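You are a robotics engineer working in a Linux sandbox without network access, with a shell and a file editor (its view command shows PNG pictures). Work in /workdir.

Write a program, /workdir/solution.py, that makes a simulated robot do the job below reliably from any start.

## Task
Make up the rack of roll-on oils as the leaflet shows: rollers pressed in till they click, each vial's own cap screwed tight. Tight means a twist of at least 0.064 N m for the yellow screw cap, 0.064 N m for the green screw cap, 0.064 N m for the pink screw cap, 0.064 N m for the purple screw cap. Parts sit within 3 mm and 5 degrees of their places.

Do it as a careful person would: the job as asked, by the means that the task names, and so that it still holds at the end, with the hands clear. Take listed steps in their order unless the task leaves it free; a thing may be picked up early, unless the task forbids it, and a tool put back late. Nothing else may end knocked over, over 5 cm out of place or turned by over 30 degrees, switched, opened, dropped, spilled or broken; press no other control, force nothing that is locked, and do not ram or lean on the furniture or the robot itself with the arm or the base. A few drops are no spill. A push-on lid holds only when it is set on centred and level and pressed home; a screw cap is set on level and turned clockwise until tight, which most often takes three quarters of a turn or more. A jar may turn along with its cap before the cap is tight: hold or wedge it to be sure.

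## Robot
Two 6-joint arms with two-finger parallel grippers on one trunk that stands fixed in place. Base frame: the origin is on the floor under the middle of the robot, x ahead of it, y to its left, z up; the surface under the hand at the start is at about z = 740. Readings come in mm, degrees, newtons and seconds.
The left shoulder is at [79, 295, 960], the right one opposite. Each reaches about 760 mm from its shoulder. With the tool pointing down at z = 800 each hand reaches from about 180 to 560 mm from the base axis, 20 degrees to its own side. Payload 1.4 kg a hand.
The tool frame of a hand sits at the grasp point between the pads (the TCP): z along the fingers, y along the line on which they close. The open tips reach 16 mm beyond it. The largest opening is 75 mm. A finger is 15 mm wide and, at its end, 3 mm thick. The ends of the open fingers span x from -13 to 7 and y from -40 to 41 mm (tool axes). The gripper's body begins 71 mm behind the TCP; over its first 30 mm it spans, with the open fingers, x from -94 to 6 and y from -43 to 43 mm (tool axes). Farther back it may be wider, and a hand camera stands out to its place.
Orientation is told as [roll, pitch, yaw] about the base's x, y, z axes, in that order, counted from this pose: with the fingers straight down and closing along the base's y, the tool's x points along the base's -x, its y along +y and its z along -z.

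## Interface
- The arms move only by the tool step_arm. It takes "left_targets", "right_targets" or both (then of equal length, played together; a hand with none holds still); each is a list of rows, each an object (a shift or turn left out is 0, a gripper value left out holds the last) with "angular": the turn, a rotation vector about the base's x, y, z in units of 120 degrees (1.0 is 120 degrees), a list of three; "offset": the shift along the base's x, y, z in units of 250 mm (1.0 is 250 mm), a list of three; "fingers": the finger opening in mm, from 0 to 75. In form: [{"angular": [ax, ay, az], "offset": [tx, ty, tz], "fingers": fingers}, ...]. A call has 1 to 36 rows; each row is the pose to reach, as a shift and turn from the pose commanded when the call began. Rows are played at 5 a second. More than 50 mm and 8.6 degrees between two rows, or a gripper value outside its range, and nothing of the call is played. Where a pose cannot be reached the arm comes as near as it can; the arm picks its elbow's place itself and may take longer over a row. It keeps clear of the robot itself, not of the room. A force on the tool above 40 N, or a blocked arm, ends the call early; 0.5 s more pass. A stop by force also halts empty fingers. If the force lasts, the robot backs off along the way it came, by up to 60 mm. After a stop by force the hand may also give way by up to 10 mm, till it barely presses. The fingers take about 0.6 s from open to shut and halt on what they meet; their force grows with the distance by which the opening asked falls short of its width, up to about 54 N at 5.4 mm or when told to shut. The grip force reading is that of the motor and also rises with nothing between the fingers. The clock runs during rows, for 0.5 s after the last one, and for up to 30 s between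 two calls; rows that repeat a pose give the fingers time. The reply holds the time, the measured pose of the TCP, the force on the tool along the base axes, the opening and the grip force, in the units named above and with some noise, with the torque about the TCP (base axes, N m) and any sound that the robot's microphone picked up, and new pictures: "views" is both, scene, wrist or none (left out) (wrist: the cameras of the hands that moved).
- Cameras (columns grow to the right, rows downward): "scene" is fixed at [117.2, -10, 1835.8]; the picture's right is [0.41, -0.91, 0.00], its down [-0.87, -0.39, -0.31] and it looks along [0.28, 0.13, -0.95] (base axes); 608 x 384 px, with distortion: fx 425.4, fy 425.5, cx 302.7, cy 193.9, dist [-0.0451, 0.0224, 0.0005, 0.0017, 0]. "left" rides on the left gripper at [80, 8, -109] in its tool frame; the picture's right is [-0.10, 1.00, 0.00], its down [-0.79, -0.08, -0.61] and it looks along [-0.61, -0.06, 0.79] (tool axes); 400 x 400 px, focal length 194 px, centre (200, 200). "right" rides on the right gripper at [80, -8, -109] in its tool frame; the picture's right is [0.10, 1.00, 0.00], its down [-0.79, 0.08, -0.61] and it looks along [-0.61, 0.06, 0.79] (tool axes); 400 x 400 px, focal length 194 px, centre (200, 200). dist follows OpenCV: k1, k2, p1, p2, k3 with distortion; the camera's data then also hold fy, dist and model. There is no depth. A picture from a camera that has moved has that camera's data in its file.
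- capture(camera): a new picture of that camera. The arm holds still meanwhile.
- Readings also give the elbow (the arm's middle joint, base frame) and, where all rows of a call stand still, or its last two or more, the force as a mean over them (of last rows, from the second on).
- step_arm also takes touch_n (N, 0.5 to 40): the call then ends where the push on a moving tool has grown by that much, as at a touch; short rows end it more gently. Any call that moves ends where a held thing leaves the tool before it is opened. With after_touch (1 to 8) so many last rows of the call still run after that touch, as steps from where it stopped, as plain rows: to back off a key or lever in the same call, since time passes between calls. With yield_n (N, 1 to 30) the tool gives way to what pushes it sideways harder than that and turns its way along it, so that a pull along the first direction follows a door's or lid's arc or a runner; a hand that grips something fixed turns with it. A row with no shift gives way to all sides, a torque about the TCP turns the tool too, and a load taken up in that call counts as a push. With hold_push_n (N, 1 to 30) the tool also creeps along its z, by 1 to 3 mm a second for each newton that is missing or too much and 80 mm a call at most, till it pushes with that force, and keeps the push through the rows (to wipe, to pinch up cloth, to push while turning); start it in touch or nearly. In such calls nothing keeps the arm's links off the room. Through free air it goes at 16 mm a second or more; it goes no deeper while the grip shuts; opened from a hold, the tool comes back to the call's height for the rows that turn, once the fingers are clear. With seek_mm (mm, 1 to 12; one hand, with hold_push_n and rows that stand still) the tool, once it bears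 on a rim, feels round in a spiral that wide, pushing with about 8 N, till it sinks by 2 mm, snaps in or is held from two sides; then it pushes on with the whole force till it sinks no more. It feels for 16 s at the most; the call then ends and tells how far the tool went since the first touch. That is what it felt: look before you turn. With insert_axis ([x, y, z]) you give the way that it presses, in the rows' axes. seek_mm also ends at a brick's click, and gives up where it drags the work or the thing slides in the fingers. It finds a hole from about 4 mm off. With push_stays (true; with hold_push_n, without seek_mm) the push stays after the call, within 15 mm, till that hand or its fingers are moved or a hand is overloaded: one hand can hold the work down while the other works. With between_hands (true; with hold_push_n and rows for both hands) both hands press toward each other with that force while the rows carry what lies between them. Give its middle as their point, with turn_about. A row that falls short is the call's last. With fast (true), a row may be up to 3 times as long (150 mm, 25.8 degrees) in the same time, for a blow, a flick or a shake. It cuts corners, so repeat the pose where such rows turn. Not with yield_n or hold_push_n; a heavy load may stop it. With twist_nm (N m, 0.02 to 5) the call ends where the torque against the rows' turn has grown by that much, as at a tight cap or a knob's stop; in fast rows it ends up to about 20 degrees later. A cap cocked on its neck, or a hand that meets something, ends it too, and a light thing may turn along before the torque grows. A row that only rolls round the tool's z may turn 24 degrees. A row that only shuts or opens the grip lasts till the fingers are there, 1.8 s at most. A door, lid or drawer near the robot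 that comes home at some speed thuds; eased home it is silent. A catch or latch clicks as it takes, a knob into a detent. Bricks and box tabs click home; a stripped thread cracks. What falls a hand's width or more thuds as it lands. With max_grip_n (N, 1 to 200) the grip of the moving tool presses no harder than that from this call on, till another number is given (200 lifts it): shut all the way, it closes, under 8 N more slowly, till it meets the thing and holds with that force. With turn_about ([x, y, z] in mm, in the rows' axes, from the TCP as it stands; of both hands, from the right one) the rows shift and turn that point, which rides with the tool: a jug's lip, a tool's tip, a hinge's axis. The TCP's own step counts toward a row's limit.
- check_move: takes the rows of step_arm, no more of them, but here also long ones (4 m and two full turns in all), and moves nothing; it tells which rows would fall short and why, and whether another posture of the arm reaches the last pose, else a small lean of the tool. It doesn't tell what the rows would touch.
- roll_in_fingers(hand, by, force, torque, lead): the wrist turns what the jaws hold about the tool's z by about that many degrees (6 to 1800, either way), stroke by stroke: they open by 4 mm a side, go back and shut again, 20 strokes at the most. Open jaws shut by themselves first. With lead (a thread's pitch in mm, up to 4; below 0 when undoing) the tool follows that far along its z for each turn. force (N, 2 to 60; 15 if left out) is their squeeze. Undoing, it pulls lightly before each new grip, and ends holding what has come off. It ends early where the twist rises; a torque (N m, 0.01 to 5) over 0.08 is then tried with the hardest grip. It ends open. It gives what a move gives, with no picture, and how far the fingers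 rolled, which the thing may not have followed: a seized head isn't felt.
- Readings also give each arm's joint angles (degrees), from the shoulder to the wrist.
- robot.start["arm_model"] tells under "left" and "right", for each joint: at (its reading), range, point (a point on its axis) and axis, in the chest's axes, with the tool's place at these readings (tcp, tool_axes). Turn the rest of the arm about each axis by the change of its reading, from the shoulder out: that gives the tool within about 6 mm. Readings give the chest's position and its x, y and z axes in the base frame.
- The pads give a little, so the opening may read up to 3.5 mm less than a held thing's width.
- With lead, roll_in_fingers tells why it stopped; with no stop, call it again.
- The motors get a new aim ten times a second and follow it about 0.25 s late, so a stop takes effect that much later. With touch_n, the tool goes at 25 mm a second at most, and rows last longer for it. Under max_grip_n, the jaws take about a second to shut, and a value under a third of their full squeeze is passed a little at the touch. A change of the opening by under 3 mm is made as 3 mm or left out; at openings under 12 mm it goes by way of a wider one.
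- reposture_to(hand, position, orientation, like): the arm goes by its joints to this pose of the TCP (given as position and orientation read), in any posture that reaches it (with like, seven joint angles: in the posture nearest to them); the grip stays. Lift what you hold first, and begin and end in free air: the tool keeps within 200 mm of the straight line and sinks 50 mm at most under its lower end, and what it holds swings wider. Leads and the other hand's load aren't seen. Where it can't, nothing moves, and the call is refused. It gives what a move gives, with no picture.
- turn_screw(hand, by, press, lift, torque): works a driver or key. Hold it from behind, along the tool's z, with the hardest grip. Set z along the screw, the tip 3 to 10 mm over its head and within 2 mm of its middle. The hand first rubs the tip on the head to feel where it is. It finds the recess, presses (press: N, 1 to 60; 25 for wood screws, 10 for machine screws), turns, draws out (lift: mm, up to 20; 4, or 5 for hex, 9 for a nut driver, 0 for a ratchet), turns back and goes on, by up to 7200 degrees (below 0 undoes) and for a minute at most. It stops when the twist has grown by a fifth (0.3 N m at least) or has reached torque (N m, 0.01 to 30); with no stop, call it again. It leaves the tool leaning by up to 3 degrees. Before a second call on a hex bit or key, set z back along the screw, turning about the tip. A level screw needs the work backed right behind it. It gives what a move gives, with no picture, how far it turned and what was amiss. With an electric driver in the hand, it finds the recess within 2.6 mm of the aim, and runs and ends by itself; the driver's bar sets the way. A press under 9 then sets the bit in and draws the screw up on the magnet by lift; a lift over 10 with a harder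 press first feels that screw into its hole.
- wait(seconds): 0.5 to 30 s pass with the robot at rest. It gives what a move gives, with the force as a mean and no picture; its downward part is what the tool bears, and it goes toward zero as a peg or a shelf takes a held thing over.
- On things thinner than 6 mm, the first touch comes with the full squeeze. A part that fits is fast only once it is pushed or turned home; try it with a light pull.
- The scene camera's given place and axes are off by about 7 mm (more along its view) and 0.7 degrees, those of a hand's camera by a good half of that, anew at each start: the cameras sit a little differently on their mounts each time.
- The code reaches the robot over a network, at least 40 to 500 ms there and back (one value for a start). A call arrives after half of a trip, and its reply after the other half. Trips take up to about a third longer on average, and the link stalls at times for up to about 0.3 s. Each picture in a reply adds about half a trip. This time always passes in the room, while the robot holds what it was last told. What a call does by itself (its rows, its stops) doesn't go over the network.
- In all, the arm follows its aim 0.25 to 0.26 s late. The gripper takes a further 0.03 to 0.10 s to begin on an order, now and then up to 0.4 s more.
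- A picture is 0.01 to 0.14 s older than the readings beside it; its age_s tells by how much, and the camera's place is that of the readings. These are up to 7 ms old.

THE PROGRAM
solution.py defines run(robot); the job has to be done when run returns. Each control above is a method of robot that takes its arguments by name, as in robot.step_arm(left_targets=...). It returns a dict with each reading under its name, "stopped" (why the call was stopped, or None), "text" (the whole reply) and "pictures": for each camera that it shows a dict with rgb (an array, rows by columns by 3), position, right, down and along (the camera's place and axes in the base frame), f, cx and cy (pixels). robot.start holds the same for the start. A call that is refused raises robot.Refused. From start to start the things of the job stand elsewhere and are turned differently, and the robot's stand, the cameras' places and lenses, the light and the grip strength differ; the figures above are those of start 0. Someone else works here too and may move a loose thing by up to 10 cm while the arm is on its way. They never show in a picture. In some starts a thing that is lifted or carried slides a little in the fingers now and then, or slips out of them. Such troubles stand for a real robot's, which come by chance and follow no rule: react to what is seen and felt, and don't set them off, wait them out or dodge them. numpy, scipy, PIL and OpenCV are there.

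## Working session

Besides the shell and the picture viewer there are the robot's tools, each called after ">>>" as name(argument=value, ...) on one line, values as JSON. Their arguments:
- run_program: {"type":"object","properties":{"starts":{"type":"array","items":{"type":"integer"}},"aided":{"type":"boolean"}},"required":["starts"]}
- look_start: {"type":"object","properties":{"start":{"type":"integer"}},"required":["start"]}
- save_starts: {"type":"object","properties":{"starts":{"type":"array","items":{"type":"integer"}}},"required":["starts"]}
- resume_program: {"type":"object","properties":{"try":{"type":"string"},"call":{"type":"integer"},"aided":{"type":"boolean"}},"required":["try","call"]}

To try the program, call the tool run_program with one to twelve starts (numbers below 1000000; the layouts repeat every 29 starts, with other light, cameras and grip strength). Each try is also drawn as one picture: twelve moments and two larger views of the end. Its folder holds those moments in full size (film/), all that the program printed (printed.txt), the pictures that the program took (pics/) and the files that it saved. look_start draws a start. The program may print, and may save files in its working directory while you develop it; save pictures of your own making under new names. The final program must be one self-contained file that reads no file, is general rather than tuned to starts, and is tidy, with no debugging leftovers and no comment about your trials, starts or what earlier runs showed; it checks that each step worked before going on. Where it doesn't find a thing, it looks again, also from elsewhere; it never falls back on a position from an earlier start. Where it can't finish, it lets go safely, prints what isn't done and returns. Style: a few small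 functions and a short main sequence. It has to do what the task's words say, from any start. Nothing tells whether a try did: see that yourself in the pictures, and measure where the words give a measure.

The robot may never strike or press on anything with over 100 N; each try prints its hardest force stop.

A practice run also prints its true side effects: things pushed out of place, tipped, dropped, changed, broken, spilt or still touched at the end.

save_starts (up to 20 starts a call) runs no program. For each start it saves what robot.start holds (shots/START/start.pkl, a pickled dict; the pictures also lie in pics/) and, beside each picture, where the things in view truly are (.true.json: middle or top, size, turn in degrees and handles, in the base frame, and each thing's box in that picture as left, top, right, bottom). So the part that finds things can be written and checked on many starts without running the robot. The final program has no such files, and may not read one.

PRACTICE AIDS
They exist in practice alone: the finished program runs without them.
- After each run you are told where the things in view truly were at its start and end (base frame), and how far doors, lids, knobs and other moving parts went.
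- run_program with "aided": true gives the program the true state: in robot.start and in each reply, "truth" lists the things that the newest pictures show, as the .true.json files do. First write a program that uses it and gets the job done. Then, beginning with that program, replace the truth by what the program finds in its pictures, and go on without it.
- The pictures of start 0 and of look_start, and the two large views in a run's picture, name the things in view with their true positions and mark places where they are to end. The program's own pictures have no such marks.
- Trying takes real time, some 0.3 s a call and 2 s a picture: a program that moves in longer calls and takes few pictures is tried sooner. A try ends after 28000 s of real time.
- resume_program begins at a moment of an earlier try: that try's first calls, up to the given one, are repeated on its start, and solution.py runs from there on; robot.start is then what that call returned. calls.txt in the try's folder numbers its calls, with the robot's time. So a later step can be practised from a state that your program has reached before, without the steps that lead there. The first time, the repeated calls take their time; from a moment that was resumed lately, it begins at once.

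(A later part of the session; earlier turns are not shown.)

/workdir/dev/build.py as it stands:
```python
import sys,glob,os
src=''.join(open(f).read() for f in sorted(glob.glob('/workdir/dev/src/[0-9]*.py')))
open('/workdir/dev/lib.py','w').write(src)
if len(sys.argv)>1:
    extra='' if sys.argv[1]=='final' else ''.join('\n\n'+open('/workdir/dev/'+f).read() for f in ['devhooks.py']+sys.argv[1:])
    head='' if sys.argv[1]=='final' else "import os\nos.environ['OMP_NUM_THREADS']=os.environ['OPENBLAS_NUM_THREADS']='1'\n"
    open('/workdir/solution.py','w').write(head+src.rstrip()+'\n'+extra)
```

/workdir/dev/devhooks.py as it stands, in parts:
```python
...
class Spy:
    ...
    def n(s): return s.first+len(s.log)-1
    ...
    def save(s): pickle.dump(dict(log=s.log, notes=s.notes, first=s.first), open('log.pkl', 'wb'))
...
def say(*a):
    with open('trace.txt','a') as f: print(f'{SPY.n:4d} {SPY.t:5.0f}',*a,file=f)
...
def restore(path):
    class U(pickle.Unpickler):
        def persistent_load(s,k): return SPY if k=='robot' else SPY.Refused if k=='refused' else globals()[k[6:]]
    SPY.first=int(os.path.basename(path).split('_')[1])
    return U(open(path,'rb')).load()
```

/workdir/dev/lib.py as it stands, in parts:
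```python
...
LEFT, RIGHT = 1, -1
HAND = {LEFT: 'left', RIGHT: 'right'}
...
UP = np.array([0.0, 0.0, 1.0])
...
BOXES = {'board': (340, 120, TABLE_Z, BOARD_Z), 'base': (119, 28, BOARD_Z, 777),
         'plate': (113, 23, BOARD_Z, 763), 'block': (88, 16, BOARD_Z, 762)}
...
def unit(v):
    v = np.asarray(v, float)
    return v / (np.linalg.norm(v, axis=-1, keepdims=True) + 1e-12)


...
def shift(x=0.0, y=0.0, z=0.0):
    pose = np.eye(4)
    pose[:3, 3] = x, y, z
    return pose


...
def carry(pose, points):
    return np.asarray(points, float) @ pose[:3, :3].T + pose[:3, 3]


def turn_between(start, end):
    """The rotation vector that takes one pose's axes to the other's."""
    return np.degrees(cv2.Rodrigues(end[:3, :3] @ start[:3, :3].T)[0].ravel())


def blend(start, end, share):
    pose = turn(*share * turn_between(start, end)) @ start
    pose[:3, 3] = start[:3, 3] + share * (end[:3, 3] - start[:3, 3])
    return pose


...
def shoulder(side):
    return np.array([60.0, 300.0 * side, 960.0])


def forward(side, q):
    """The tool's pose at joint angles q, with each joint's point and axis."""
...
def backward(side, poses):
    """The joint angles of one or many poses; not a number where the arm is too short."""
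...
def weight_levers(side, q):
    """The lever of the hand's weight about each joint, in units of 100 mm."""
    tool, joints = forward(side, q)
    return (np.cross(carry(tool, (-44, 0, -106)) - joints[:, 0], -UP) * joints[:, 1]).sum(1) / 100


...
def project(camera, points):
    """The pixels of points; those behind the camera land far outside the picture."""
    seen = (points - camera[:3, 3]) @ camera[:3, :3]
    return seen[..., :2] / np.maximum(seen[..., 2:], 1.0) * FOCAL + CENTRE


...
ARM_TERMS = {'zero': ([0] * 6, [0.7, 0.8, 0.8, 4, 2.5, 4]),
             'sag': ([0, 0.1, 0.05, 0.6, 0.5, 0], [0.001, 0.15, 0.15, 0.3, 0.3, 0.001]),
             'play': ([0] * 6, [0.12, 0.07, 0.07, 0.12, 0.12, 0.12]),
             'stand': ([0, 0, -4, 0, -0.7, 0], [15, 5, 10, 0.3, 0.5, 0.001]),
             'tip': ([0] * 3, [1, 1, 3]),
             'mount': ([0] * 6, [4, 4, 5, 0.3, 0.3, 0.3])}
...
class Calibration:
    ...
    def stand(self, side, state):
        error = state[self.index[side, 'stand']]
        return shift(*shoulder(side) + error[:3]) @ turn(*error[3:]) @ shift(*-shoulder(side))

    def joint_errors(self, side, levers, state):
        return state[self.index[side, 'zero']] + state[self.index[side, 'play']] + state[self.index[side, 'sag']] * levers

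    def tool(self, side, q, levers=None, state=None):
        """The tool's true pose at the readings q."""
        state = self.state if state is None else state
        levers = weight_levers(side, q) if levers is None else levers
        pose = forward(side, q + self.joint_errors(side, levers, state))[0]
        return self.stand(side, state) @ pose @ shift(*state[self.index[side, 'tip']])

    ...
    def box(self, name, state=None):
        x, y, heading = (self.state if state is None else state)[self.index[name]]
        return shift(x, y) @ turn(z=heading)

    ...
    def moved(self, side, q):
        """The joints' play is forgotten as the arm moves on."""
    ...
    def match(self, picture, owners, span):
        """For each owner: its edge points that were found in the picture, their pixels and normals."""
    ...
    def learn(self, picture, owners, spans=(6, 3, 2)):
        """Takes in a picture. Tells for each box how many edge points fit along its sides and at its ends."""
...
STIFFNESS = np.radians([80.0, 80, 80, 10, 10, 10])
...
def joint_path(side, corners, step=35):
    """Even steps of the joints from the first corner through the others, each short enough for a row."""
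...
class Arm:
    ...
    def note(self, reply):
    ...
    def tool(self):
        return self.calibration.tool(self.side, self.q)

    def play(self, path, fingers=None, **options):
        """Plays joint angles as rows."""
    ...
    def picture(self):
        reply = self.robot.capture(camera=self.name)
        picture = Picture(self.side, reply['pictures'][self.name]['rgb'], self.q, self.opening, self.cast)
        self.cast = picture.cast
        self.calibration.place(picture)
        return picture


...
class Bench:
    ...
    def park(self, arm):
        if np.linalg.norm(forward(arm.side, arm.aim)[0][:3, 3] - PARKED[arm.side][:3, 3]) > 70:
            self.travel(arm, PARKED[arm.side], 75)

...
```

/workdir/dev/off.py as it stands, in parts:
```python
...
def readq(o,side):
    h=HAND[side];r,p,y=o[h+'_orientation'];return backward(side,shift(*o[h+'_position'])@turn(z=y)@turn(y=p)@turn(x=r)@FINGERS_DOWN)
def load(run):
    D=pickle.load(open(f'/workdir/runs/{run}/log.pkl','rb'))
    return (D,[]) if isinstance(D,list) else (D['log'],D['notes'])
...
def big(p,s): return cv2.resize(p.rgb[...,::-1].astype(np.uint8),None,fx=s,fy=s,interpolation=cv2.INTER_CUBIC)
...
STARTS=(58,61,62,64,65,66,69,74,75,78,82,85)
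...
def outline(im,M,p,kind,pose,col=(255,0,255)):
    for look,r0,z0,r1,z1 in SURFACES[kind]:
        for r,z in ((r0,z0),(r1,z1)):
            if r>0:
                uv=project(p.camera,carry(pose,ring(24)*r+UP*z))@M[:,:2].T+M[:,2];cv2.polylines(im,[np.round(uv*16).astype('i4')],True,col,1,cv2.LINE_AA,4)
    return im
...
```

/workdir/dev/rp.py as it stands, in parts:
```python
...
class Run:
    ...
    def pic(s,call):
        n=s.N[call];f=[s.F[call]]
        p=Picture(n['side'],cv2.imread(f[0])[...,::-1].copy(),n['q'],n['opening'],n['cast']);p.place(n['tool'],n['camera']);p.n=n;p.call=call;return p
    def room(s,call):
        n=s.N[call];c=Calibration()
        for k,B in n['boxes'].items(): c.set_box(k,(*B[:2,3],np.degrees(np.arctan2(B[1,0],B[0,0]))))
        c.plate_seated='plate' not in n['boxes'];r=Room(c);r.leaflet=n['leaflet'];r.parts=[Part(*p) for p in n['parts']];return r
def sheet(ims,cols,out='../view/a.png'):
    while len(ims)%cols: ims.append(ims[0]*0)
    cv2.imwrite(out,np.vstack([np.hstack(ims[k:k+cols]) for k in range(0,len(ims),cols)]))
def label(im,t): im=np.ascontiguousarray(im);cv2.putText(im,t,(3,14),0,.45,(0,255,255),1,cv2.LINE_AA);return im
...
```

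```bash
cd /workdir/dev; cat > ovl.py <<'E'
from rp import *
def overlay(R,call,s=1):
    p=R.pic(call);im=big(p,s);n=p.n;M=np.array([[s,0,(s-1)/2],[0,s,(s-1)/2]],float)
    def line(a,b,col):
        uv=project(p.camera,np.linspace(a,b,30))@M[:,:2].T+M[:,2];uv=uv[(np.abs(uv)<3000).all(1)]
        if len(uv)>1: cv2.polylines(im,[np.round(uv*16).astype('i4')],False,col,1,cv2.LINE_AA,4)
    for k,B in n.get('boxes',{}).items():
        l,w,f,t=BOXES[k];C=carry(B,[(l,w,t),(-l,w,t),(-l,-w,t),(l,-w,t)])
        for i in range(4): line(C[i],C[i-1],(0,255,255))
    for kind,col,pose,seat in n.get('parts',[]):
        if pose is not None and (pose[:3,3]-p.camera[:3,3])@p.camera[:3,2]>40: outline(im,M,p,kind,pose)
    return label(im,f'{call}')
if __name__=='__main__':
    ims=[]
    for a in sys.argv[2:]:
        if '_' in a: R=Run(a);continue
        ims.append(overlay(R,int(a),float(sys.argv[1])))
    sheet(ims,int(4/float(sys.argv[1])))
E
python3 ovl.py 1 021_start0 38 129 184 215; python3 - <<'E'
import sys;sys.path.insert(0,'/workdir/dev')
import os;os.chdir('/workdir/dev')
from rp import *
import glob
f=sorted(glob.glob('../runs/021_start0/cp_*'));print([os.path.basename(x) for x in f])
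class U(pickle.Unpickler):
    def persistent_load(s,k): return None if k in('robot','refused') else getattr(lib,k[6:])
b=U(open([x for x in f if 'cp_182' in x][0],'rb')).load();c=b.calibration
for side in HAND:
    for k in ARM_TERMS: print(side,k,c.state[c.index[side,k]])
E
```

```text
['cp_144_rack_vialyellow.pkl', 'cp_163_rack_vialgreen.pkl', 'cp_182_rack_vialpink.pkl', 'cp_277_rack_vialpurple.pkl', 'cp_2_seat_plate.pkl', 'cp_343_fit_rolleryellow.pkl', 'cp_401_fit_rollergreen.pkl', 'cp_643_fit_rollerpurple.pkl', 'cp_948_screw_capyellow.pkl']
1 zero [ 0.61  0.11 -0.25 -4.99 -1.64 -0.07]
1 sag [ 0.    0.13 -0.04  0.46  0.55  0.  ]
1 play [ 0.01 -0.05 -0.    0.07 -0.05  0.01]
1 stand [-13.99   3.64  -1.9    0.1   -0.98  -0.  ]
1 tip [ 0.15  0.54 -1.61]
1 mount [ 0.2  -0.97  5.56 -0.   -0.21  0.25]
-1 zero [-0.31 -0.02  0.14  2.27  2.33  4.18]
-1 sag [0.   0.11 0.05 0.63 0.48 0.  ]
-1 play [-0.05 -0.   -0.02 -0.06 -0.01  0.06]
-1 stand [ 9.1   0.38 -3.9  -0.04 -1.01 -0.  ]
-1 tip [-0.01 -0.21 -0.97]
-1 mount [ 0.13  3.73  3.35  0.08  0.   -0.13]
```

View /workdir/view/a.png

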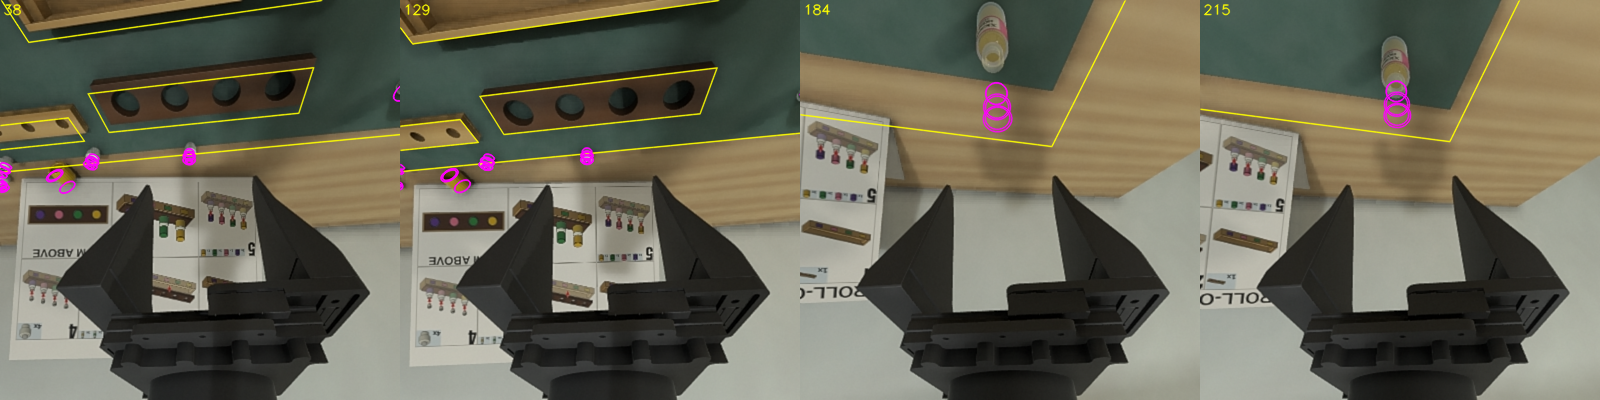

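```bash
cd /workdir/dev; cat > exp10.py <<'E'
def run(robot):
    global SPY
    SPY=Spy(robot);b=restore('/workdir/runs/021_start0/cp_182_rack_vialpink.pkl');a=b.arms[LEFT]
    def shot(tag):
        p=a.picture();SPY.note('pic',side=a.side,q=a.q,opening=a.opening,cast=p.cast,tool=p.tool,camera=p.camera,boxes={k:b.calibration.box(k) for k in b.calibration.boxes},parts=[(q.kind,q.colour,q.pose,q.seat) for q in b.room.parts],leaflet=b.room.leaflet)
        say(tag,a.q,'aim',a.aim,a.reply['left_joint angles'],a.reply['left_ft_force'])
    def go(q):
        path=joint_path(LEFT,[a.aim,np.array(q,float)])
        try: a.play(path+path[-1:],75)
        except Trouble as e: say(e)
    go([-12.5,62,26,78.4,92.7,2.7]);shot('first')
    shot('again')
    a.note(SPY.wait(seconds=1));shot('1s')
    a.note(SPY.wait(seconds=3));shot('4s')
    for q in ([-12.5,56,36,75,92.7,2.7],[-12.5,50,48,68,92.7,2.7],[-12.5,40,60,78,92.7,2.7],[-12.5,62,26,78.4,92.7,2.7]):
        go(q);shot('new')
    SPY.save()
E
python3 build.py exp10.py
```

```text
(no output)
```

>>> resume_program(try="021_start0", call=182)

```text
start 0: the program ran to its end; ended at 413 s after 15 calls; force stops 0; side effects: none; picture: runs/022_start0/film.png
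truly, at the start (base frame, mm): bamboo base middle [445.0, 180.0, 763.0], turned -90.0 degrees; hole plate middle [545.0, 190.0, 756.0], turned -90.0 degrees; yellow oil vial middle [449.0, 343.0, 786.0], turned 5.0 degrees; green oil vial middle [436.0, 510.0, 786.0], turned 180.0 degrees; pink oil vial middle [560.0, 422.0, 786.0], turned -50.0 degrees; purple oil vial middle [345.0, 548.0, 754.0], turned -92.0 degrees; roller insert middle [614.0, 27.0, 760.0], turned 141.0 degrees; yellow screw cap middle [652.0, -51.0, 753.0], turned -89.0 degrees; roller insert middle [621.0, 168.0, 760.0], turned -127.0 degrees; green screw cap middle [349.0, 7.0, 753.0], turned 92.0 degrees; roller insert middle [614.0, -113.0, 760.0], turned -22.0 degrees; pink screw cap middle [506.0, -123.0, 763.0], turned 4.0 degrees; roller insert middle [656.0, -164.0, 748.0], turned 71.0 degrees; purple screw cap middle [319.0, -41.0, 754.0], turned 16.0 degrees; oil board middle [505.0, 180.0, 744.0], turned -90.0 degrees; roller block middle [560.0, -48.0, 755.0], turned -90.0 degrees
truly, at the end (base frame, mm): bamboo base middle [445.0, 180.0, 763.0], turned -90.0 degrees; hole plate middle [445.0, 181.0, 778.0], turned -90.0 degrees; yellow oil vial middle [445.0, 265.0, 792.0], turned -11.0 degrees; green oil vial middle [445.0, 209.0, 792.0], turned 134.0 degrees; pink oil vial middle [560.0, 422.0, 786.0], turned -50.0 degrees; roller insert middle [614.0, 27.0, 760.0], turned 141.0 degrees; yellow screw cap middle [652.0, -51.0, 753.0], turned -89.0 degrees; roller insert middle [621.0, 168.0, 760.0], turned -127.0 degrees; green screw cap middle [349.0, 7.0, 753.0], turned 92.0 degrees; roller insert middle [614.0, -113.0, 760.0], turned -22.0 degrees; pink screw cap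 middle [506.0, -123.0, 763.0], turned 4.0 degrees; roller insert middle [656.0, -164.0, 748.0], turned 71.0 degrees; purple screw cap middle [319.0, -41.0, 754.0], turned 16.0 degrees; oil board middle [505.0, 180.0, 744.0], turned -90.0 degrees; oil leaflet middle [783.0, 59.0, 873.0], turned -97.0 degrees
```

```bash
cd /workdir/dev; cat ../runs/022_start0/trace.txt; python3 ovl.py 1 022_start0 $(awk '{print $1}' ../runs/022_start0/trace.txt)
```

```text
 184   399 first [-12.4  62.7  26.8  78.9  92.6   2.6] aim [-12.5  62.   26.   78.4  92.7   2.7] [-12.4, 62.4, 0.0, 27.3, 78.6, 92.6, 2.6] [5.4, 0.8, 0.7]
 185   399 again [-12.4  62.7  26.8  78.9  92.6   2.6] aim [-12.5  62.   26.   78.4  92.7   2.7] [-12.4, 62.4, 0.0, 27.3, 78.6, 92.6, 2.6] [5.4, 0.8, 0.7]
 187   402 1s [-12.4  62.5  27.8  77.9  92.7   2.6] aim [-12.5  62.   26.   78.4  92.7   2.7] [-12.4, 62.6, 0.0, 27.7, 78.0, 92.7, 2.6] [6.5, 2.3, 1.2]
 189   406 4s [-12.4  62.4  28.   77.8  92.7   2.6] aim [-12.5  62.   26.   78.4  92.7   2.7] [-12.4, 62.5, 0.0, 27.8, 77.9, 92.7, 2.6] [5.6, 0.5, 0.1]
 191   407 new [-12.4  52.8  39.9  72.1  92.7   2.6] aim [-12.5  56.   36.   75.   92.7   2.7] [-12.4, 52.8, 0.0, 39.9, 72.2, 92.7, 2.6] [-8.2, -2.0, -1.8]
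 193   409 new [-12.4  48.8  51.   66.6  92.8   2.7] aim [-12.5  50.   48.   68.   92.7   2.7] [-12.4, 48.8, 0.0, 50.9, 66.6, 92.7, 2.7] [-6.2, -1.3, -2.4]
 195   411 new [-12.4  40.   61.1  76.8  92.6   2.7] aim [-12.5  40.   60.   78.   92.7   2.7] [-12.4, 39.9, 0.0, 61.1, 76.8, 92.7, 2.7] [1.0, 0.9, 0.4]
 197   413 new [-12.4  61.8  27.6  78.6  92.8   2.7] aim [-12.5  62.   26.   78.4  92.7   2.7] [-12.4, 61.8, 0.0, 27.6, 78.7, 92.8, 2.7] [4.4, 1.4, 0.6]
```

View /workdir/view/a.png

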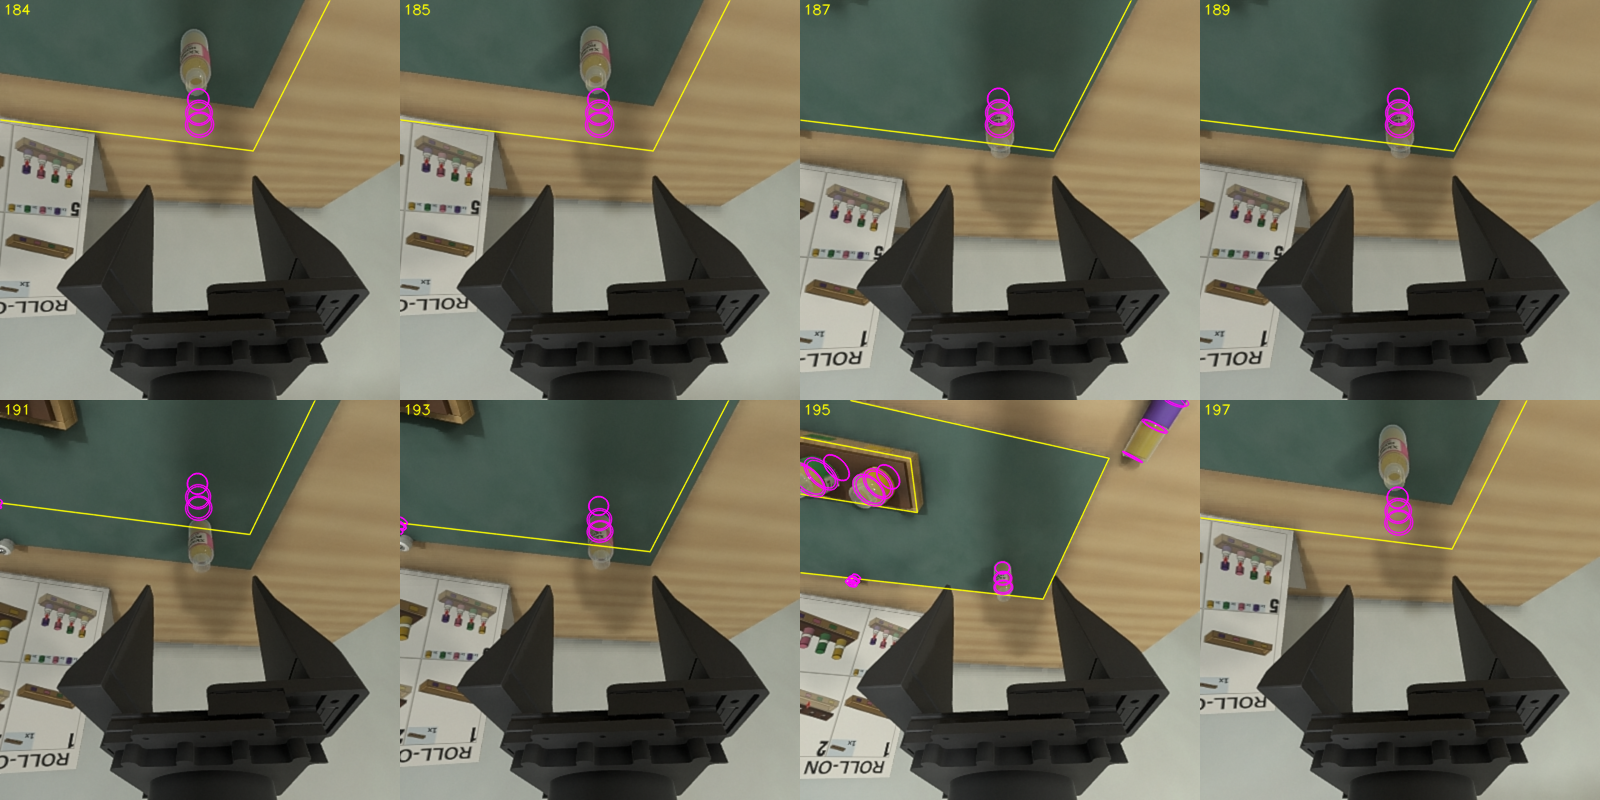

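```bash
cd /workdir/dev; cat > exp10.py <<'E'
def run(robot):
    global SPY
    SPY=Spy(robot);b=restore('/workdir/runs/021_start0/cp_182_rack_vialpink.pkl')
    def shot(a,tag):
        p=a.picture();SPY.note('pic',side=a.side,q=a.q,opening=a.opening,cast=p.cast,tool=p.tool,camera=p.camera,boxes={k:b.calibration.box(k) for k in b.calibration.boxes},parts=[(q.kind,q.colour,q.pose,q.seat) for q in b.room.parts],leaflet=b.room.leaflet,what=tag,t=SPY.t)
    def go(a,q):
        path=joint_path(a.side,[a.aim,np.array(q,float)])
        try: a.play(path+path[-1:],75)
        except Trouble as e: say(e)
    for side,q1 in ((LEFT,13),(RIGHT,42)):
        a=b.arms[side];b.park(b.arms[-side])
        def post(q3): 
            q2={90:25,75:33,65:39,55:45,48:49,42:52,36:56,30:60,25:63,20:66}[q3];return [q1,q2,q3,180-q2-q3-(14 if side==LEFT else 20),90,0]
        for q3 in (90,75,65,55,48,42,36,30,25,20):
            go(a,post(q3));shot(a,'fast');a.note(SPY.wait(seconds=5));shot(a,'slow')
        for q3 in (75,36,75):
            go(a,post(q3));shot(a,'jump')
            for k in range(4): a.note(SPY.wait(seconds=.5));shot(a,'later')
    SPY.save()
E
python3 build.py exp10.py
```

```text
(no output)
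```

>>> resume_program(try="021_start0", call=182)

```text
start 0: the program ran to its end; ended at 607 s after 141 calls; force stops 0; side effects: none; picture: runs/023_start0/film.png
truly, at the start (base frame, mm): bamboo base middle [445.0, 180.0, 763.0], turned -90.0 degrees; hole plate middle [545.0, 190.0, 756.0], turned -90.0 degrees; yellow oil vial middle [449.0, 343.0, 786.0], turned 5.0 degrees; green oil vial middle [436.0, 510.0, 786.0], turned 180.0 degrees; pink oil vial middle [560.0, 422.0, 786.0], turned -50.0 degrees; purple oil vial middle [345.0, 548.0, 754.0], turned -92.0 degrees; roller insert middle [614.0, 27.0, 760.0], turned 141.0 degrees; yellow screw cap middle [652.0, -51.0, 753.0], turned -89.0 degrees; roller insert middle [621.0, 168.0, 760.0], turned -127.0 degrees; green screw cap middle [349.0, 7.0, 753.0], turned 92.0 degrees; roller insert middle [614.0, -113.0, 760.0], turned -22.0 degrees; pink screw cap middle [506.0, -123.0, 763.0], turned 4.0 degrees; roller insert middle [656.0, -164.0, 748.0], turned 71.0 degrees; purple screw cap middle [319.0, -41.0, 754.0], turned 16.0 degrees; oil board middle [505.0, 180.0, 744.0], turned -90.0 degrees; roller block middle [560.0, -48.0, 755.0], turned -90.0 degrees
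truly, at the end (base frame, mm): bamboo base middle [445.0, 180.0, 763.0], turned -90.0 degrees; hole plate middle [445.0, 181.0, 778.0], turned -90.0 degrees; yellow oil vial middle [445.0, 265.0, 792.0], turned -11.0 degrees; green oil vial middle [445.0, 209.0, 792.0], turned 134.0 degrees; pink oil vial middle [560.0, 422.0, 786.0], turned -50.0 degrees; purple oil vial middle [345.0, 548.0, 754.0], turned -92.0 degrees; roller insert middle [614.0, 27.0, 760.0], turned 141.0 degrees; yellow screw cap middle [652.0, -51.0, 753.0], turned -89.0 degrees; roller insert middle [621.0, 168.0, 760.0], turned -127.0 degrees; green screw cap middle [349.0, 7.0, 753.0], turned 92.0 degrees; roller insert middle [614.0, -113.0, 760.0], turned -22.0 degrees; pink screw cap middle [506.0, -123.0, 763.0], turned 4.0 degrees; roller insert middle [656.0, -164.0, 748.0], turned 71.0 degrees; purple screw cap middle [319.0, -41.0, 754.0], turned 16.0 degrees; roller block middle [560.0, -48.0, 755.0], turned -90.0 degrees; oil board middle [505.0, 180.0, 744.0], turned -90.0 degrees
```

```bash
cd /workdir/dev; cat >> rp.py <<'E'
def bench_of(path):
    class U(pickle.Unpickler):
        def persistent_load(s,k): return None if k in('robot','refused') else getattr(lib,k[6:])
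    return U(open(path,'rb')).load()
E
python3 - <<'E'
s=open('/workdir/dev/rp.py').read();i=s.index("if __name__");j=s.index("def bench_of");open('/workdir/dev/rp.py','w').write(s[:i]+s[j:]+s[i:j])
E
cat > t37.py <<'E'
from rp import *
from copy import deepcopy
R=Run('023_start0');c0=bench_of('../runs/021_start0/cp_182_rack_vialpink.pkl').calibration
out=[]
for call,n in R.N.items():
    p=R.pic(call);side=p.side;best=None
    for d4 in (0,-3,3,-6,6,-9,9,-12,12):
        c=deepcopy(c0);c.moved(side,p.q);ix=c.index[side,'play'];c.covariance*=1e-4;c.covariance[ix,ix]=np.square([.15,6,12,8,.15,.15]);c.state[ix]=0;c.state[ix[3]]=d4
        s=c.learn(p,list(c.boxes),(14,9,6,3,2,2));n_=sum(v.sum() for v in s.values())
        if best is None or n_>best[0]+5: best=(n_,c)
        if d4==0 and n_>150:break
    c=best[1];T=c.tool(side,p.q);T0=n['tool'];az=unit((T0[:3,3]-shoulder(side))*[1,1,0]);d=T[:3,3]-T0[:3,3]
    qt=backward(side,T@shift(*-c.state[c.index[side,'tip']]))
    print(call,side,n['what'],round(n['t'],1),p.q[1:4].round(1),int(best[0]),'dr %.1f dz %.1f pitch %.2f'%(d@az,d[2],turn_between(T0,T)@np.cross(UP,az)),'true-read',(qt-p.q)[1:4].round(1))
    out.append((side,n['what'],n['t'],p.q,T,best[0]))
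pickle.dump(out,open('stretch.pkl','wb'))
E
python3 t37.py
```

```text
184 1 fast 398.0 [25.7 89.  51.3] 277 dr 1.2 dz 0.5 pitch 0.07 true-read [-3.2  3.9 -6.1]
186 1 slow 404.1 [25.7 89.1 51.2] 279 dr 1.1 dz 0.6 pitch 0.08 true-read [-3.2  3.9 -6.1]
188 1 fast 405.8 [32.6 75.7 57.9] 241 dr 0.4 dz -0.1 pitch -0.11 true-read [-3.8  5.3 -7.1]
190 1 slow 411.9 [32.6 75.5 57.9] 244 dr 0.4 dz -0.3 pitch -0.15 true-read [-3.8  5.4 -7.2]
192 1 fast 413.5 [38.6 65.4 62.1] 219 dr 0.9 dz -0.6 pitch 0.01 true-read [-3.9  6.  -7.5]
194 1 slow 419.6 [38.6 65.4 62.1] 220 dr 0.9 dz -0.5 pitch -0.01 true-read [-3.9  6.  -7.5]
196 1 fast 421.1 [44.6 55.2 66. ] 196 dr 0.3 dz -1.0 pitch -0.09 true-read [-4.8  7.9 -8.6]
198 1 slow 427.1 [44.6 55.1 66. ] 196 dr 0.2 dz -1.0 pitch -0.04 true-read [-4.7  7.8 -8.5]
200 1 fast 428.6 [48.9 47.7 69.2] 181 dr -0.6 dz -0.8 pitch -0.03 true-read [-5.6  9.6 -9.4]
202 1 slow 434.7 [48.9 47.9 69.1] 182 dr -0.7 dz -0.8 pitch 0.04 true-read [-5.5  9.4 -9.2]
204 1 fast 436.2 [52.4 40.2 72.9] 173 dr -1.9 dz -1.7 pitch 0.04 true-read [ -6.9  12.4 -10.8]
206 1 slow 442.2 [52.4 40.5 72.9] 175 dr -1.6 dz -1.6 pitch -0.07 true-read [ -6.9  12.4 -10.9]
208 1 fast 443.8 [57.1 33.5 75.7] 173 dr -4.6 dz -3.2 pitch 0.23 true-read [ -8.9  16.7 -12.9]
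210 1 slow 449.9 [57.  34.2 75.5] 174 dr -4.4 dz -2.1 pitch 0.18 true-read [ -8.7  16.  -12.5]
212 1 fast 451.4 [62.8 27.  78.6] 148 dr 5.8 dz 14.0 pitch -2.49 true-read [-10.2  16.1 -13.7]
214 1 slow 457.6 [63.  26.9 78.3] 167 dr -10.6 dz -1.7 pitch 1.42 true-read [-10.9  20.4 -13.5]
216 1 fast 459.0 [65.8 22.4 80.8] 150 dr 3.4 dz 25.1 pitch -3.09 true-read [-13.2  19.5 -14.7]
218 1 slow 465.1 [65.6 21.5 80.5] 167 dr -17.3 dz 0.6 pitch 3.32 true-read [-12.   22.2 -12.2]
220 1 fast 466.6 [67.6 16.4 81.9] 165 dr -18.3 dz -3.1 pitch 4.29 true-read [-12.8  24.7 -13. ]
222 1 slow 472.7 [67.5 17.4 81.8] 163 dr -17.0 dz 0.3 pitch 3.67 true-read [-12.8  24.  -12.9]
224 1 jump 475.2 [30.3 77.6 55.5] 69 dr -55.7 dz 24.7 pitch 7.90 true-read [-9.3  6.4  5.4]
226 1 later 476.8 [31.  77.1 55.7] 68 dr -50.7 dz 18.2 pitch 11.55 true-read [-4.5  1.1  9.5]
228 1 later 478.4 [31.  77.2 56.4] 265 dr -41.8 dz -39.8 pitch 8.44 true-read [-3.7 13.4 -6.7]
230 1 later 480.0 [30.9 77.3 56.3] 231 dr 2.5 dz 2.1 pitch -0.62 true-read [-3.8  4.8 -7.1]
232 1 later 481.6 [31.  76.8 56.3] 234 dr 0.4 dz -0.2 pitch -0.14 true-read [-3.8  5.3 -7.1]
234 1 jump 483.7 [60.9 30.  79.3] 136 dr 23.4 dz 34.4 pitch -7.83 true-read [-10.3  12.  -15. ]
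236 1 later 485.3 [60.5 30.6 77.5] 176 dr -4.2 dz 0.1 pitch -0.09 true-read [ -9.8  18.  -13.6]
238 1 later 486.9 [60.5 31.1 77.4] 182 dr -7.1 dz -2.6 pitch 0.52 true-read [ -9.8  18.5 -13.5]
240 1 later 488.4 [60.5 31.1 77.4] 181 dr -7.1 dz -2.6 pitch 0.56 true-read [ -9.8  18.4 -13.4]
242 1 later 490.0 [60.4 31.2 77.4] 181 dr -7.2 dz -2.5 pitch 0.52 true-read [ -9.8  18.5 -13.5]
244 1 jump 491.9 [33.4 74.4 57.8] 257 dr -43.0 dz -42.0 pitch 7.96 true-read [-4.4 15.2 -8.3]
246 1 later 493.4 [33.7 74.8 58.8] 252 dr -3.4 dz -3.8 pitch 0.67 true-read [-3.8  6.2 -7.2]
248 1 later 495.0 [33.7 74.3 58.8] 245 dr 0.4 dz -0.2 pitch -0.11 true-read [-3.8  5.5 -7.2]
250 1 later 496.6 [33.8 74.2 58.8] 243 dr 0.5 dz -0.2 pitch -0.12 true-read [-3.8  5.5 -7.2]
252 1 later 498.2 [33.8 74.2 58.9] 240 dr 0.5 dz -0.2 pitch -0.15 true-read [-3.8  5.5 -7.3]
255 -1 fast 507.0 [24.7 89.9 45.5] 305 dr 0.1 dz -0.4 pitch 0.02 true-read [ 1.4 -1.3  2.3]
257 -1 slow 513.0 [24.7 89.9 45.4] 309 dr 0.1 dz -0.4 pitch 0.06 true-read [ 1.5 -1.4  2.4]
259 -1 fast 514.7 [32.5 75.4 51.7] 307 dr -0.0 dz 0.3 pitch 0.01 true-read [ 1.5 -1.8  2.7]
261 -1 slow 520.8 [32.6 75.3 51.8] 306 dr -0.0 dz 0.4 pitch 0.02 true-read [ 1.5 -1.8  2.8]
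263 -1 fast 522.2 [38.2 66.2 55.3] 303 dr 0.1 dz 0.8 pitch 0.09 true-read [ 1.9 -2.6  3.3]
265 -1 slow 528.3 [38.3 66.1 55.4] 303 dr 0.0 dz 0.6 pitch 0.05 true-read [ 1.8 -2.4  3.2]
267 -1 fast 529.8 [44.3 56.3 59.1] 313 dr -0.2 dz 1.1 pitch 0.13 true-read [ 2.2 -3.3  3.8]
269 -1 slow 535.9 [44.2 56.4 58.9] 312 dr -0.1 dz 1.2 pitch 0.26 true-read [ 2.4 -3.7  4.1]
271 -1 fast 537.3 [48.1 49.5 62. ] 311 dr -0.1 dz 1.3 pitch 0.18 true-read [ 2.7 -4.4  4.4]
273 -1 slow 543.4 [48.  49.7 61.8] 311 dr -0.2 dz 1.2 pitch 0.25 true-read [ 2.7 -4.5  4.5]
275 -1 fast 544.9 [51.2 43.3 65.1] 311 dr 0.1 dz 1.2 pitch 0.20 true-read [ 3.3 -5.7  5.1]
277 -1 slow 551.0 [51.4 42.9 65.3] 313 dr -0.4 dz 0.8 pitch 0.12 true-read [ 2.9 -4.8  4.6]
279 -1 fast 552.5 [55.1 37.5 67. ] 297 dr -0.6 dz 0.8 pitch 0.13 true-read [ 3.6 -6.3  5.4]
281 -1 slow 558.6 [55.2 37.2 67.2] 292 dr -0.6 dz 0.8 pitch 0.14 true-read [ 3.7 -6.5  5.5]
283 -1 fast 560.0 [59.  31.7 68.9] 296 dr -1.2 dz 0.2 pitch 0.10 true-read [ 4.5 -8.   6.2]
285 -1 slow 566.1 [59.  31.6 69. ] 291 dr -1.1 dz 0.3 pitch 0.12 true-read [ 4.8 -8.6  6.5]
287 -1 fast 567.6 [61.8 26.8 71. ] 288 dr -1.4 dz -0.1 pitch -0.02 true-read [nan nan nan]
289 -1 slow 573.7 [61.7 27.1 70.6] 287 dr -2.0 dz 0.1 pitch 0.20 true-read [nan nan nan]
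291 -1 fast 575.1 [64.2 23.4 71.9] 283 dr -3.4 dz 0.2 pitch 0.18 true-read [nan nan nan]
293 -1 slow 581.2 [64.6 22.4 72.5] 280 dr -3.2 dz -0.5 pitch 0.15 true-read [nan nan nan]
295 -1 jump 583.3 [32.7 74.1 52.1] 315 dr 3.8 dz 4.4 pitch -0.72 true-read [ 1.7 -2.9  2.9]
297 -1 later 584.9 [32.7 74.8 52.2] 307 dr 0.1 dz -0.0 pitch 0.02 true-read [ 1.6 -1.8  2.7]
299 -1 later 586.5 [32.7 74.9 52.1] 303 dr 0.1 dz 0.1 pitch 0.05 true-read [ 1.6 -1.9  2.8]
301 -1 later 588.1 [32.7 74.9 52.1] 306 dr 0.1 dz -0.1 pitch 0.06 true-read [ 1.6 -1.8  2.8]
303 -1 later 589.7 [32.7 75.  52. ] 309 dr 0.1 dz -0.0 pitch 0.09 true-read [ 1.7 -1.9  2.8]
305 -1 jump 591.6 [55.  37.3 67.3] 299 dr -0.6 dz 1.1 pitch 0.13 true-read [ 3.7 -6.5  5.5]
307 -1 later 593.1 [55.1 37.1 67.4] 297 dr -0.7 dz 1.0 pitch 0.14 true-read [ 3.7 -6.5  5.5]
309 -1 later 594.8 [55.1 37.1 67.4] 294 dr -0.6 dz 0.9 pitch 0.13 true-read [ 3.7 -6.4  5.4]
311 -1 later 596.3 [55.1 37.1 67.4] 300 dr -0.4 dz 1.0 pitch 0.13 true-read [ 3.8 -6.7  5.6]
313 -1 later 597.9 [55.1 37.1 67.4] 295 dr -0.6 dz 1.1 pitch 0.14 true-read [ 3.7 -6.6  5.6]
315 -1 jump 599.8 [33.1 75.  52.4] 309 dr 0.0 dz -0.4 pitch 0.18 true-read [ 1.7 -2.   2.9]
317 -1 later 601.4 [33.3 74.8 52.5] 311 dr -0.1 dz -0.3 pitch 0.08 true-read [ 1.6 -1.8  2.7]
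319 -1 later 602.9 [33.3 74.8 52.5] 307 dr 0.0 dz -0.2 pitch 0.11 true-read [ 1.7 -1.9  2.8]
321 -1 later 604.6 [33.2 74.8 52.5] 301 dr -0.2 dz -0.4 pitch 0.04 true-read [ 1.5 -1.7  2.6]
323 -1 later 606.2 [33.2 74.8 52.5] 305 dr -0.0 dz -0.1 pitch 0.09 true-read [ 1.6 -1.9  2.8]
```

```bash
cd /workdir/dev
grep -n -B3 "blocked" ../runs/021_start22/trace.txt | cut -c1-200 | head -60; cat > t36.py <<'E'
from rp import *
for name in ('021_start22','021_start0'):
    R=Run(name)
    for c,e in enumerate(R.log):
        o=e['o']
        if o.get('stopped'):
            h='left' if 'left' in o['stopped'] else 'right';p=R.log[c-1]['o'] if h+'_position' in R.log[c-1]['o'] else R.log[c-2]['o']
            print(name,c,o['stopped'][:40],o[h+'_position'],np.delete(o[h+'_joint angles'],2),o[h+'_ft_force'],'before',np.delete(p[h+'_joint angles'],2))
E
python3 t36.py
```

```text
147- 500   986     ease [433.3 203.8 857.5] off [-0.9 -1.5 -5.2] [-0.5  0.2 -0.1]
148- 501   989     ease [433.3 203.8 845.5] off [ 0.3 -0.7  2.3] [ 0.1 -0.1 -0.1]
149- 502   992     press 8 off [-2.4 -2.1 -2.1] F [-1.5 -1.4  8.8]
150: 503   994    !! None stopped in row 8 (right hand): the arm was blocked (hand on something outside); the commanded pose is now the measured one
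151: 503   994 TROUBLE Trouble('the right arm was stopped: stopped in row 8 (right hand): the arm was blocked (hand on something outside); the commanded pose is now the measured one')
--
165- 560  1102     ease [432.9 203.1 844.6] off [1.  0.6 2.5] [ 0.4 -0.4 -0.1]
166- 561  1104     press 8 off [-2.1  0.3 -0.1] F [3.4 4.5 9.1]
167- 562  1107     press 15 off [-3.3 -2.1 -4.9] F [ 0.1  0.7 14.6]
168: 563  1109    !! None stopped in row 8 (right hand): the arm was blocked (hand on something outside); the commanded pose is now the measured one
169: 563  1109 TROUBLE Trouble('the right arm was stopped: stopped in row 8 (right hand): the arm was blocked (hand on something outside); the commanded pose is now the measured one')
--
182- 613  1207     ease [433.3 204.1 858.1] off [0.2 0.1 1.9] [ 0.1 -0.1  0.2]
183- 614  1210     ease [433.3 204.1 846.1] off [ 0.6 -0.4  1.7] [ 0.2 -0.1 -0.1]
184- 615  1212     press 8 off [-1.6 -1.6 -1.8] F [ 0.3 -0.3  8. ]
185: 616  1215    !! None stopped in row 8 (right hand): the arm was blocked (hand on something outside); the commanded pose is now the measured one
186: 616  1215 TROUBLE Trouble('the right arm was stopped: stopped in row 8 (right hand): the arm was blocked (hand on something outside); the commanded pose is now the measured one')
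--
199- 666  1314     ease [434.8 204.9 858.1] off [ 0.8 -0.7  1.8] [ 0.1 -0.2 -0. ]
200- 667  1318     ease [434.8 204.9 846.1] off [ 0.6 -0.   1.2] [-0.1 -0.1 -0.1]
201- 668  1320     press 8 off [-1.5 -0.9 -2. ] F [-1.1 -1.6  6.9]
202: 669  1323    !! snap stopped in row 8 (right hand): the arm was blocked (hand on something outside); the commanded pose is now the measured one
203: 669  1323 TROUBLE Trouble('the right arm was stopped: stopped in row 8 (right hand): the arm was blocked (hand on something outside); the commanded pose is now the measured one')
021_start22 503 stopped in row 8 (right hand): the arm w [435.5, 220.1, 864.0] [53.9 60.7 48.7 25.1 89.6  1.7] [-0.5, -0.8, -0.2] before [53.9 60.7 49.5 25.3 89.4  1.7]
021_start22 563 stopped in row 8 (right hand): the arm w [434.8, 220.8, 862.7] [54.1 60.6 49.3 24.5 89.9  1.6] [-3.6, -4.0, 0.6] before [54.  61.1 49.3 25.8 89.2  1.7]
021_start22 616 stopped in row 8 (right hand): the arm w [435.5, 221.1, 864.0] [54.  60.8 48.7 24.9 89.6  1.4] [-0.6, -1.0, 0.9] before [54.  60.9 49.  25.6 89.5  1.7]
021_start22 669 stopped in row 8 (right hand): the arm w [436.6, 221.5, 863.7] [53.8 61.  48.5 24.8 89.2  1.5] [0.0, 0.1, -0.3] before [53.8 61.7 47.5 26.2 89.1  1.3]
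021_start0 189 stopped in row 9 (left hand): the arm wa [325.4, 438.6, 927.6] [-15.1  27.6  88.7  80.3 102.2 -43.3] [-3.1, -0.5, -1.2] before [-12.5  61.6  27.6  77.6  92.8   2.7]
021_start0 242 stopped in row 5 (left hand): the arm wa [552.7, 415.7, 896.4] [-12.6  67.4  18.   83.5  92.6   3. ] [0.9, -0.4, -0.2] before [-12.5  66.6  18.9  82.4  92.7   3. ]
021_start0 246 stopped in row 12 (left hand): the arm w [279.9, 391.5, 941.1] [ -3.9   6.5 112.   72.9 104.  -57. ] [-2.8, 0.1, -1.8] before [-12.6  66.9  17.5  83.   92.6   3. ]
021_start0 247 stopped in row 5 (left hand): the arm wa [270.2, 390.9, 936.7] [ -4.    6.6 113.5  73.5 104.  -57.1] [-1.0, 0.3, -1.7] before [ -3.9   6.5 112.   72.9 104.  -57. ]
021_start0 277 stopped in row 9 (left hand): the arm wa [329.2, 434.9, 934.0] [-14.5  25.6  89.1  79.4 101.7 -43. ] [-4.0, -0.7, -0.2] before [-12.5  61.6  25.3  78.2  92.8   3. ]
021_start0 425 stopped in row 8 (right hand): the arm w [438.8, 212.3, 858.4] [53.3 60.8 49.2 25.9 88.4 -2.2] [-0.3, -0.5, -0.6] before [53.3 61.4 48.1 27.6 88.2 -2.3]
021_start0 573 stopped in row 14 (left hand): the arm w [268.6, 388.7, 936.2] [ -3.4   8.8 112.1  75.7 104.  -56.9] [-1.1, -0.1, -0.9] before [13.1 70.7 25.2 61.7 90.7 -1. ]
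021_start0 775 stopped in row 8 (left hand): the arm wa [442.4, 113.2, 879.2] [ 26.2  23.4 100.6  30.4  89.6  -3.1] [-2.5, 0.8, -2.1] before [14.4 74.7 28.5 53.4 98.9 13.4]
```

```bash
cd /workdir/dev; cat > t38.py <<'E'
from rp import *
import re
rows=[]
for name in ('021_start22','021_start0','021_start28'):
    R=Run(name);lastf=0
    for line in open(R.dir+'/trace.txt'):
        m=re.match(r'\s*(\d+)\s+\d+\s+press (\d+)',line);b=re.match(r'\s*(\d+).*!!.*hand on something',line)
        if m: c,f=int(m[1]),int(m[2]);lastf=f
        elif b: c,f=int(b[1]),{8:15,15:21,21:26}.get(lastf,8)
        else: continue
        o=R.o(c);p=R.o(c-1);side=1 if 'right hand' not in line and o['left_position'][2]<o['right_position'][2] else -1
        q=readq(p,side);tool,J=forward(side,q);dq=-np.cross(J[:,1],carry(tool,(0,0,25))-J[:,0])[:,2]*f/1000/STIFFNESS;A=forward(side,q+dq)[0]
        rows.append((np.linalg.norm(A[:3,3]-tool[:3,3]),name,c,f,'BLOCK' if b else '',dq.round(1),np.linalg.norm(turn_between(tool,A)).round(1),o[HAND[side]+'_ft_force']))
for r in sorted(rows,key=lambda r:-r[0])[:22]: print('%.0f'%r[0],*r[1:])
E
python3 t38.py
```

```text
199 021_start22 563 21 BLOCK [-0.   9.5  6.  18.2  0.4 -0.2] 33.8 [-3.6, -4.0, 0.6]
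148 021_start22 669 15 BLOCK [-0.   6.9  4.4 13.3  0.2 -0.1] 24.5 [0.0, 0.1, -0.3]
148 021_start22 616 15 BLOCK [-0.   6.8  4.4 13.3  0.2 -0.1] 24.5 [-0.6, -1.0, 0.9]
147 021_start22 503 15 BLOCK [-0.   6.8  4.4 13.3  0.2 -0.1] 24.4 [-0.5, -0.8, -0.2]
147 021_start22 562 15  [-0.   6.8  4.3 13.2  0.2 -0.1] 24.4 [0.1, 0.7, 14.6]
128 021_start28 176 21  [-0.   7.6  4.9 10.3  0.2 -0. ] 22.8 [0.1, -1.2, 19.9]
110 021_start28 207 21  [-0.   7.2  4.6  7.9  0.  -0. ] 19.7 [0.2, -0.2, 20.7]
102 021_start28 518 28  [ 0.   9.4  4.9 -1.5  1.8  0.2] 12.8 [-0.7, -0.5, 26.7]
102 021_start28 527 28  [ 0.   9.4  4.9 -1.5  1.7  0.2] 12.8 [-1.0, 1.1, 26.7]
95 021_start22 1244 28  [ 0.   7.9  4.9  1.4  7.8 -0.3] 16.2 [0.7, -1.2, 25.1]
95 021_start28 578 28  [-0.   8.8  4.8 -1.5 -4.  -0.3] 12.7 [0.2, 0.0, 27.4]
95 021_start22 1253 28  [ 0.   7.9  4.9  1.3  7.9 -0.2] 16.2 [0.3, -0.3, 24.4]
95 021_start28 587 28  [-0.   8.7  4.8 -1.6 -4.1 -0.3] 12.6 [-1.2, -0.6, 25.9]
94 021_start28 448 28  [ 0.   8.7  4.7 -1.7  4.6  0.2] 12.6 [1.1, -0.4, 27.2]
94 021_start28 457 28  [ 0.   8.7  4.7 -1.8  4.7  0.3] 12.5 [-0.9, 0.9, 26.6]
94 021_start28 175 15  [-0.   5.5  3.5  7.5  0.2 -0. ] 16.5 [-0.1, -0.2, 15.2]
88 021_start28 396 28  [ 0.   8.1  4.5 -2.4  7.3  0.3] 12.5 [-0.4, 0.0, 25.9]
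87 021_start22 1160 28  [ 0.   7.4  4.7  0.7  7.5 -0.2] 14.8 [-1.4, -0.3, 22.9]
83 021_start28 147 21  [ 0.   6.2  4.1  4.7 -0.2  0. ] 15.0 [-0.9, 0.2, 20.6]
82 021_start22 668 8  [-0.   3.7  2.3  7.2  0.1 -0. ] 13.2 [-1.1, -1.6, 6.9]
82 021_start22 561 8  [-0.   3.7  2.3  7.2  0.1 -0. ] 13.2 [3.4, 4.5, 9.1]
82 021_start22 502 8  [-0.   3.7  2.3  7.2  0.1 -0. ] 13.2 [-1.5, -1.4, 8.8]
```

```bash
cd /workdir/dev; cat > t39.py <<'E'
from rp import *
from scipy.optimize import least_squares
D=pickle.load(open('stretch.pkl','rb'));c=bench_of('../runs/021_start0/cp_182_rack_vialpink.pkl').calibration
def model(side,q,x,v):
    st=c.state.copy();st[c.index[side,'play']]=0;st[c.index[side,'stand'][[0,2]]]+=x[:2];st[c.index[side,'zero'][1:4]]+=x[2:]
    e=c.joint_errors(side,weight_levers(side,q),st);S=c.stand(side,st);tip=shift(*st[c.index[side,'tip']])
    if v==0: return S@forward(side,q+e)[0]@tip
    at=q if v==1 else q+e;P=forward(side,at)[0]
    return forward(side,q+e+(backward(side,blend(P,S@P,1e-3))-at)*1e3)[0]@tip
for side in HAND:
    E=[d for d in D if d[0]==side and d[1]=='slow' and d[3][2]>33]
    for v in (0,1,2):
        def res(x): return np.concatenate([np.r_[(model(side,d[3],x,v)-d[4])[:3,3],4*turn_between(d[4],model(side,d[3],x,v))] for d in E]+[x*[.1,.1,1,1,1]])
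        r=least_squares(res,np.zeros(5));print(side,v,r.x,'rms',np.sqrt((r.fun[:-5]**2).mean()).round(2),'x',r.fun[:-5].reshape(-1,6)[:,0],'z',r.fun[:-5].reshape(-1,6)[:,2])
S=pickle.load(open('survey.pkl','rb'))
for n in STARTS:
    st=S[n]['state'][0];print(n,n%29,*[(st[c.index[s,'stand']][:3].round(0).tolist(),st[c.index[s,'zero']][3:].round(1).tolist()) for s in HAND])
E
python3 t39.py
```

```text
1 0 [-2.46 -2.48  0.62 -1.52  0.95] rms 0.56 x [-0.15 -0.12 -1.07 -0.89 -0.38  0.11  2.52] z [-0.67 -0.09 -0.12  0.08 -0.23  0.38  0.67]
1 1 [-0.88  2.7   0.48 -0.3  -0.16] rms 0.28 x [-0.02  0.43 -0.37 -0.2   0.04 -0.16  0.31] z [-0.25  0.27  0.21  0.32 -0.16  0.03 -0.45]
1 2 [-0.41  2.94  0.4  -0.18 -0.2 ] rms 0.27 x [-0.02  0.45 -0.33 -0.16  0.07 -0.16  0.23] z [-0.28  0.26  0.22  0.34 -0.14  0.04 -0.47]
-1 0 [ 1.   -0.8  -0.13 -0.16  0.32] rms 0.28 x [ 0.16 -0.03 -0.   -0.21 -0.26  0.01  0.32] z [ 0.89  0.18  0.11 -0.54 -0.48 -0.1  -0.05]
-1 1 [ 1.14  0.01 -0.12 -0.03  0.12] rms 0.32 x [ 0.19  0.05  0.07 -0.16 -0.25 -0.06  0.07] z [ 0.99  0.26  0.16 -0.52 -0.51 -0.18 -0.24]
-1 2 [ 0.91  0.2  -0.07 -0.05  0.13] rms 0.29 x [ 0.23  0.07  0.08 -0.17 -0.27 -0.08  0.04] z [ 1.04  0.28  0.16 -0.53 -0.52 -0.2  -0.27]
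58 0 ([-13.0, 2.0, -4.0], [-4.1, -1.8, -0.5]) ([9.0, -1.0, -4.0], [2.5, 2.4, 4.9])
61 3 ([4.0, -2.0, -3.0], [-0.8, 1.4, -5.1]) ([-1.0, 3.0, -3.0], [-1.8, 3.0, 0.4])
62 4 ([2.0, 1.0, -4.0], [1.9, -0.4, 0.3]) ([5.0, -1.0, -4.0], [3.0, 0.2, 0.9])
64 6 ([3.0, -0.0, -3.0], [-0.8, -0.3, -1.7]) ([4.0, 1.0, -0.0], [-0.2, 1.1, 2.6])
65 7 ([-4.0, -2.0, -1.0], [-1.3, 2.1, -2.3]) ([10.0, 2.0, 2.0], [0.9, -0.6, -3.7])
66 8 ([4.0, 0.0, -1.0], [-1.4, -1.3, -2.9]) ([-3.0, -0.0, 0.0], [-2.9, 1.1, 3.5])
69 11 ([-10.0, 1.0, -3.0], [-3.8, 0.3, 2.6]) ([10.0, -1.0, -2.0], [0.1, -1.7, 0.5])
74 16 ([10.0, -0.0, -5.0], [3.7, -0.7, -0.9]) ([-1.0, -1.0, -1.0], [1.1, 1.0, -1.6])
75 17 ([7.0, -0.0, -4.0], [2.4, 1.1, -3.2]) ([1.0, 1.0, -1.0], [0.8, -0.3, 2.9])
78 20 ([-1.0, 3.0, -1.0], [0.2, 0.6, 1.8]) ([5.0, -3.0, -0.0], [0.1, -3.0, 2.8])
82 24 ([9.0, 0.0, -5.0], [2.6, 0.1, 0.8]) ([-1.0, -0.0, -0.0], [0.3, -0.3, 0.3])
85 27 ([17.0, 2.0, -2.0], [2.3, -3.6, -3.5]) ([-14.0, -1.0, -1.0], [-2.7, -0.4, 3.7])
```

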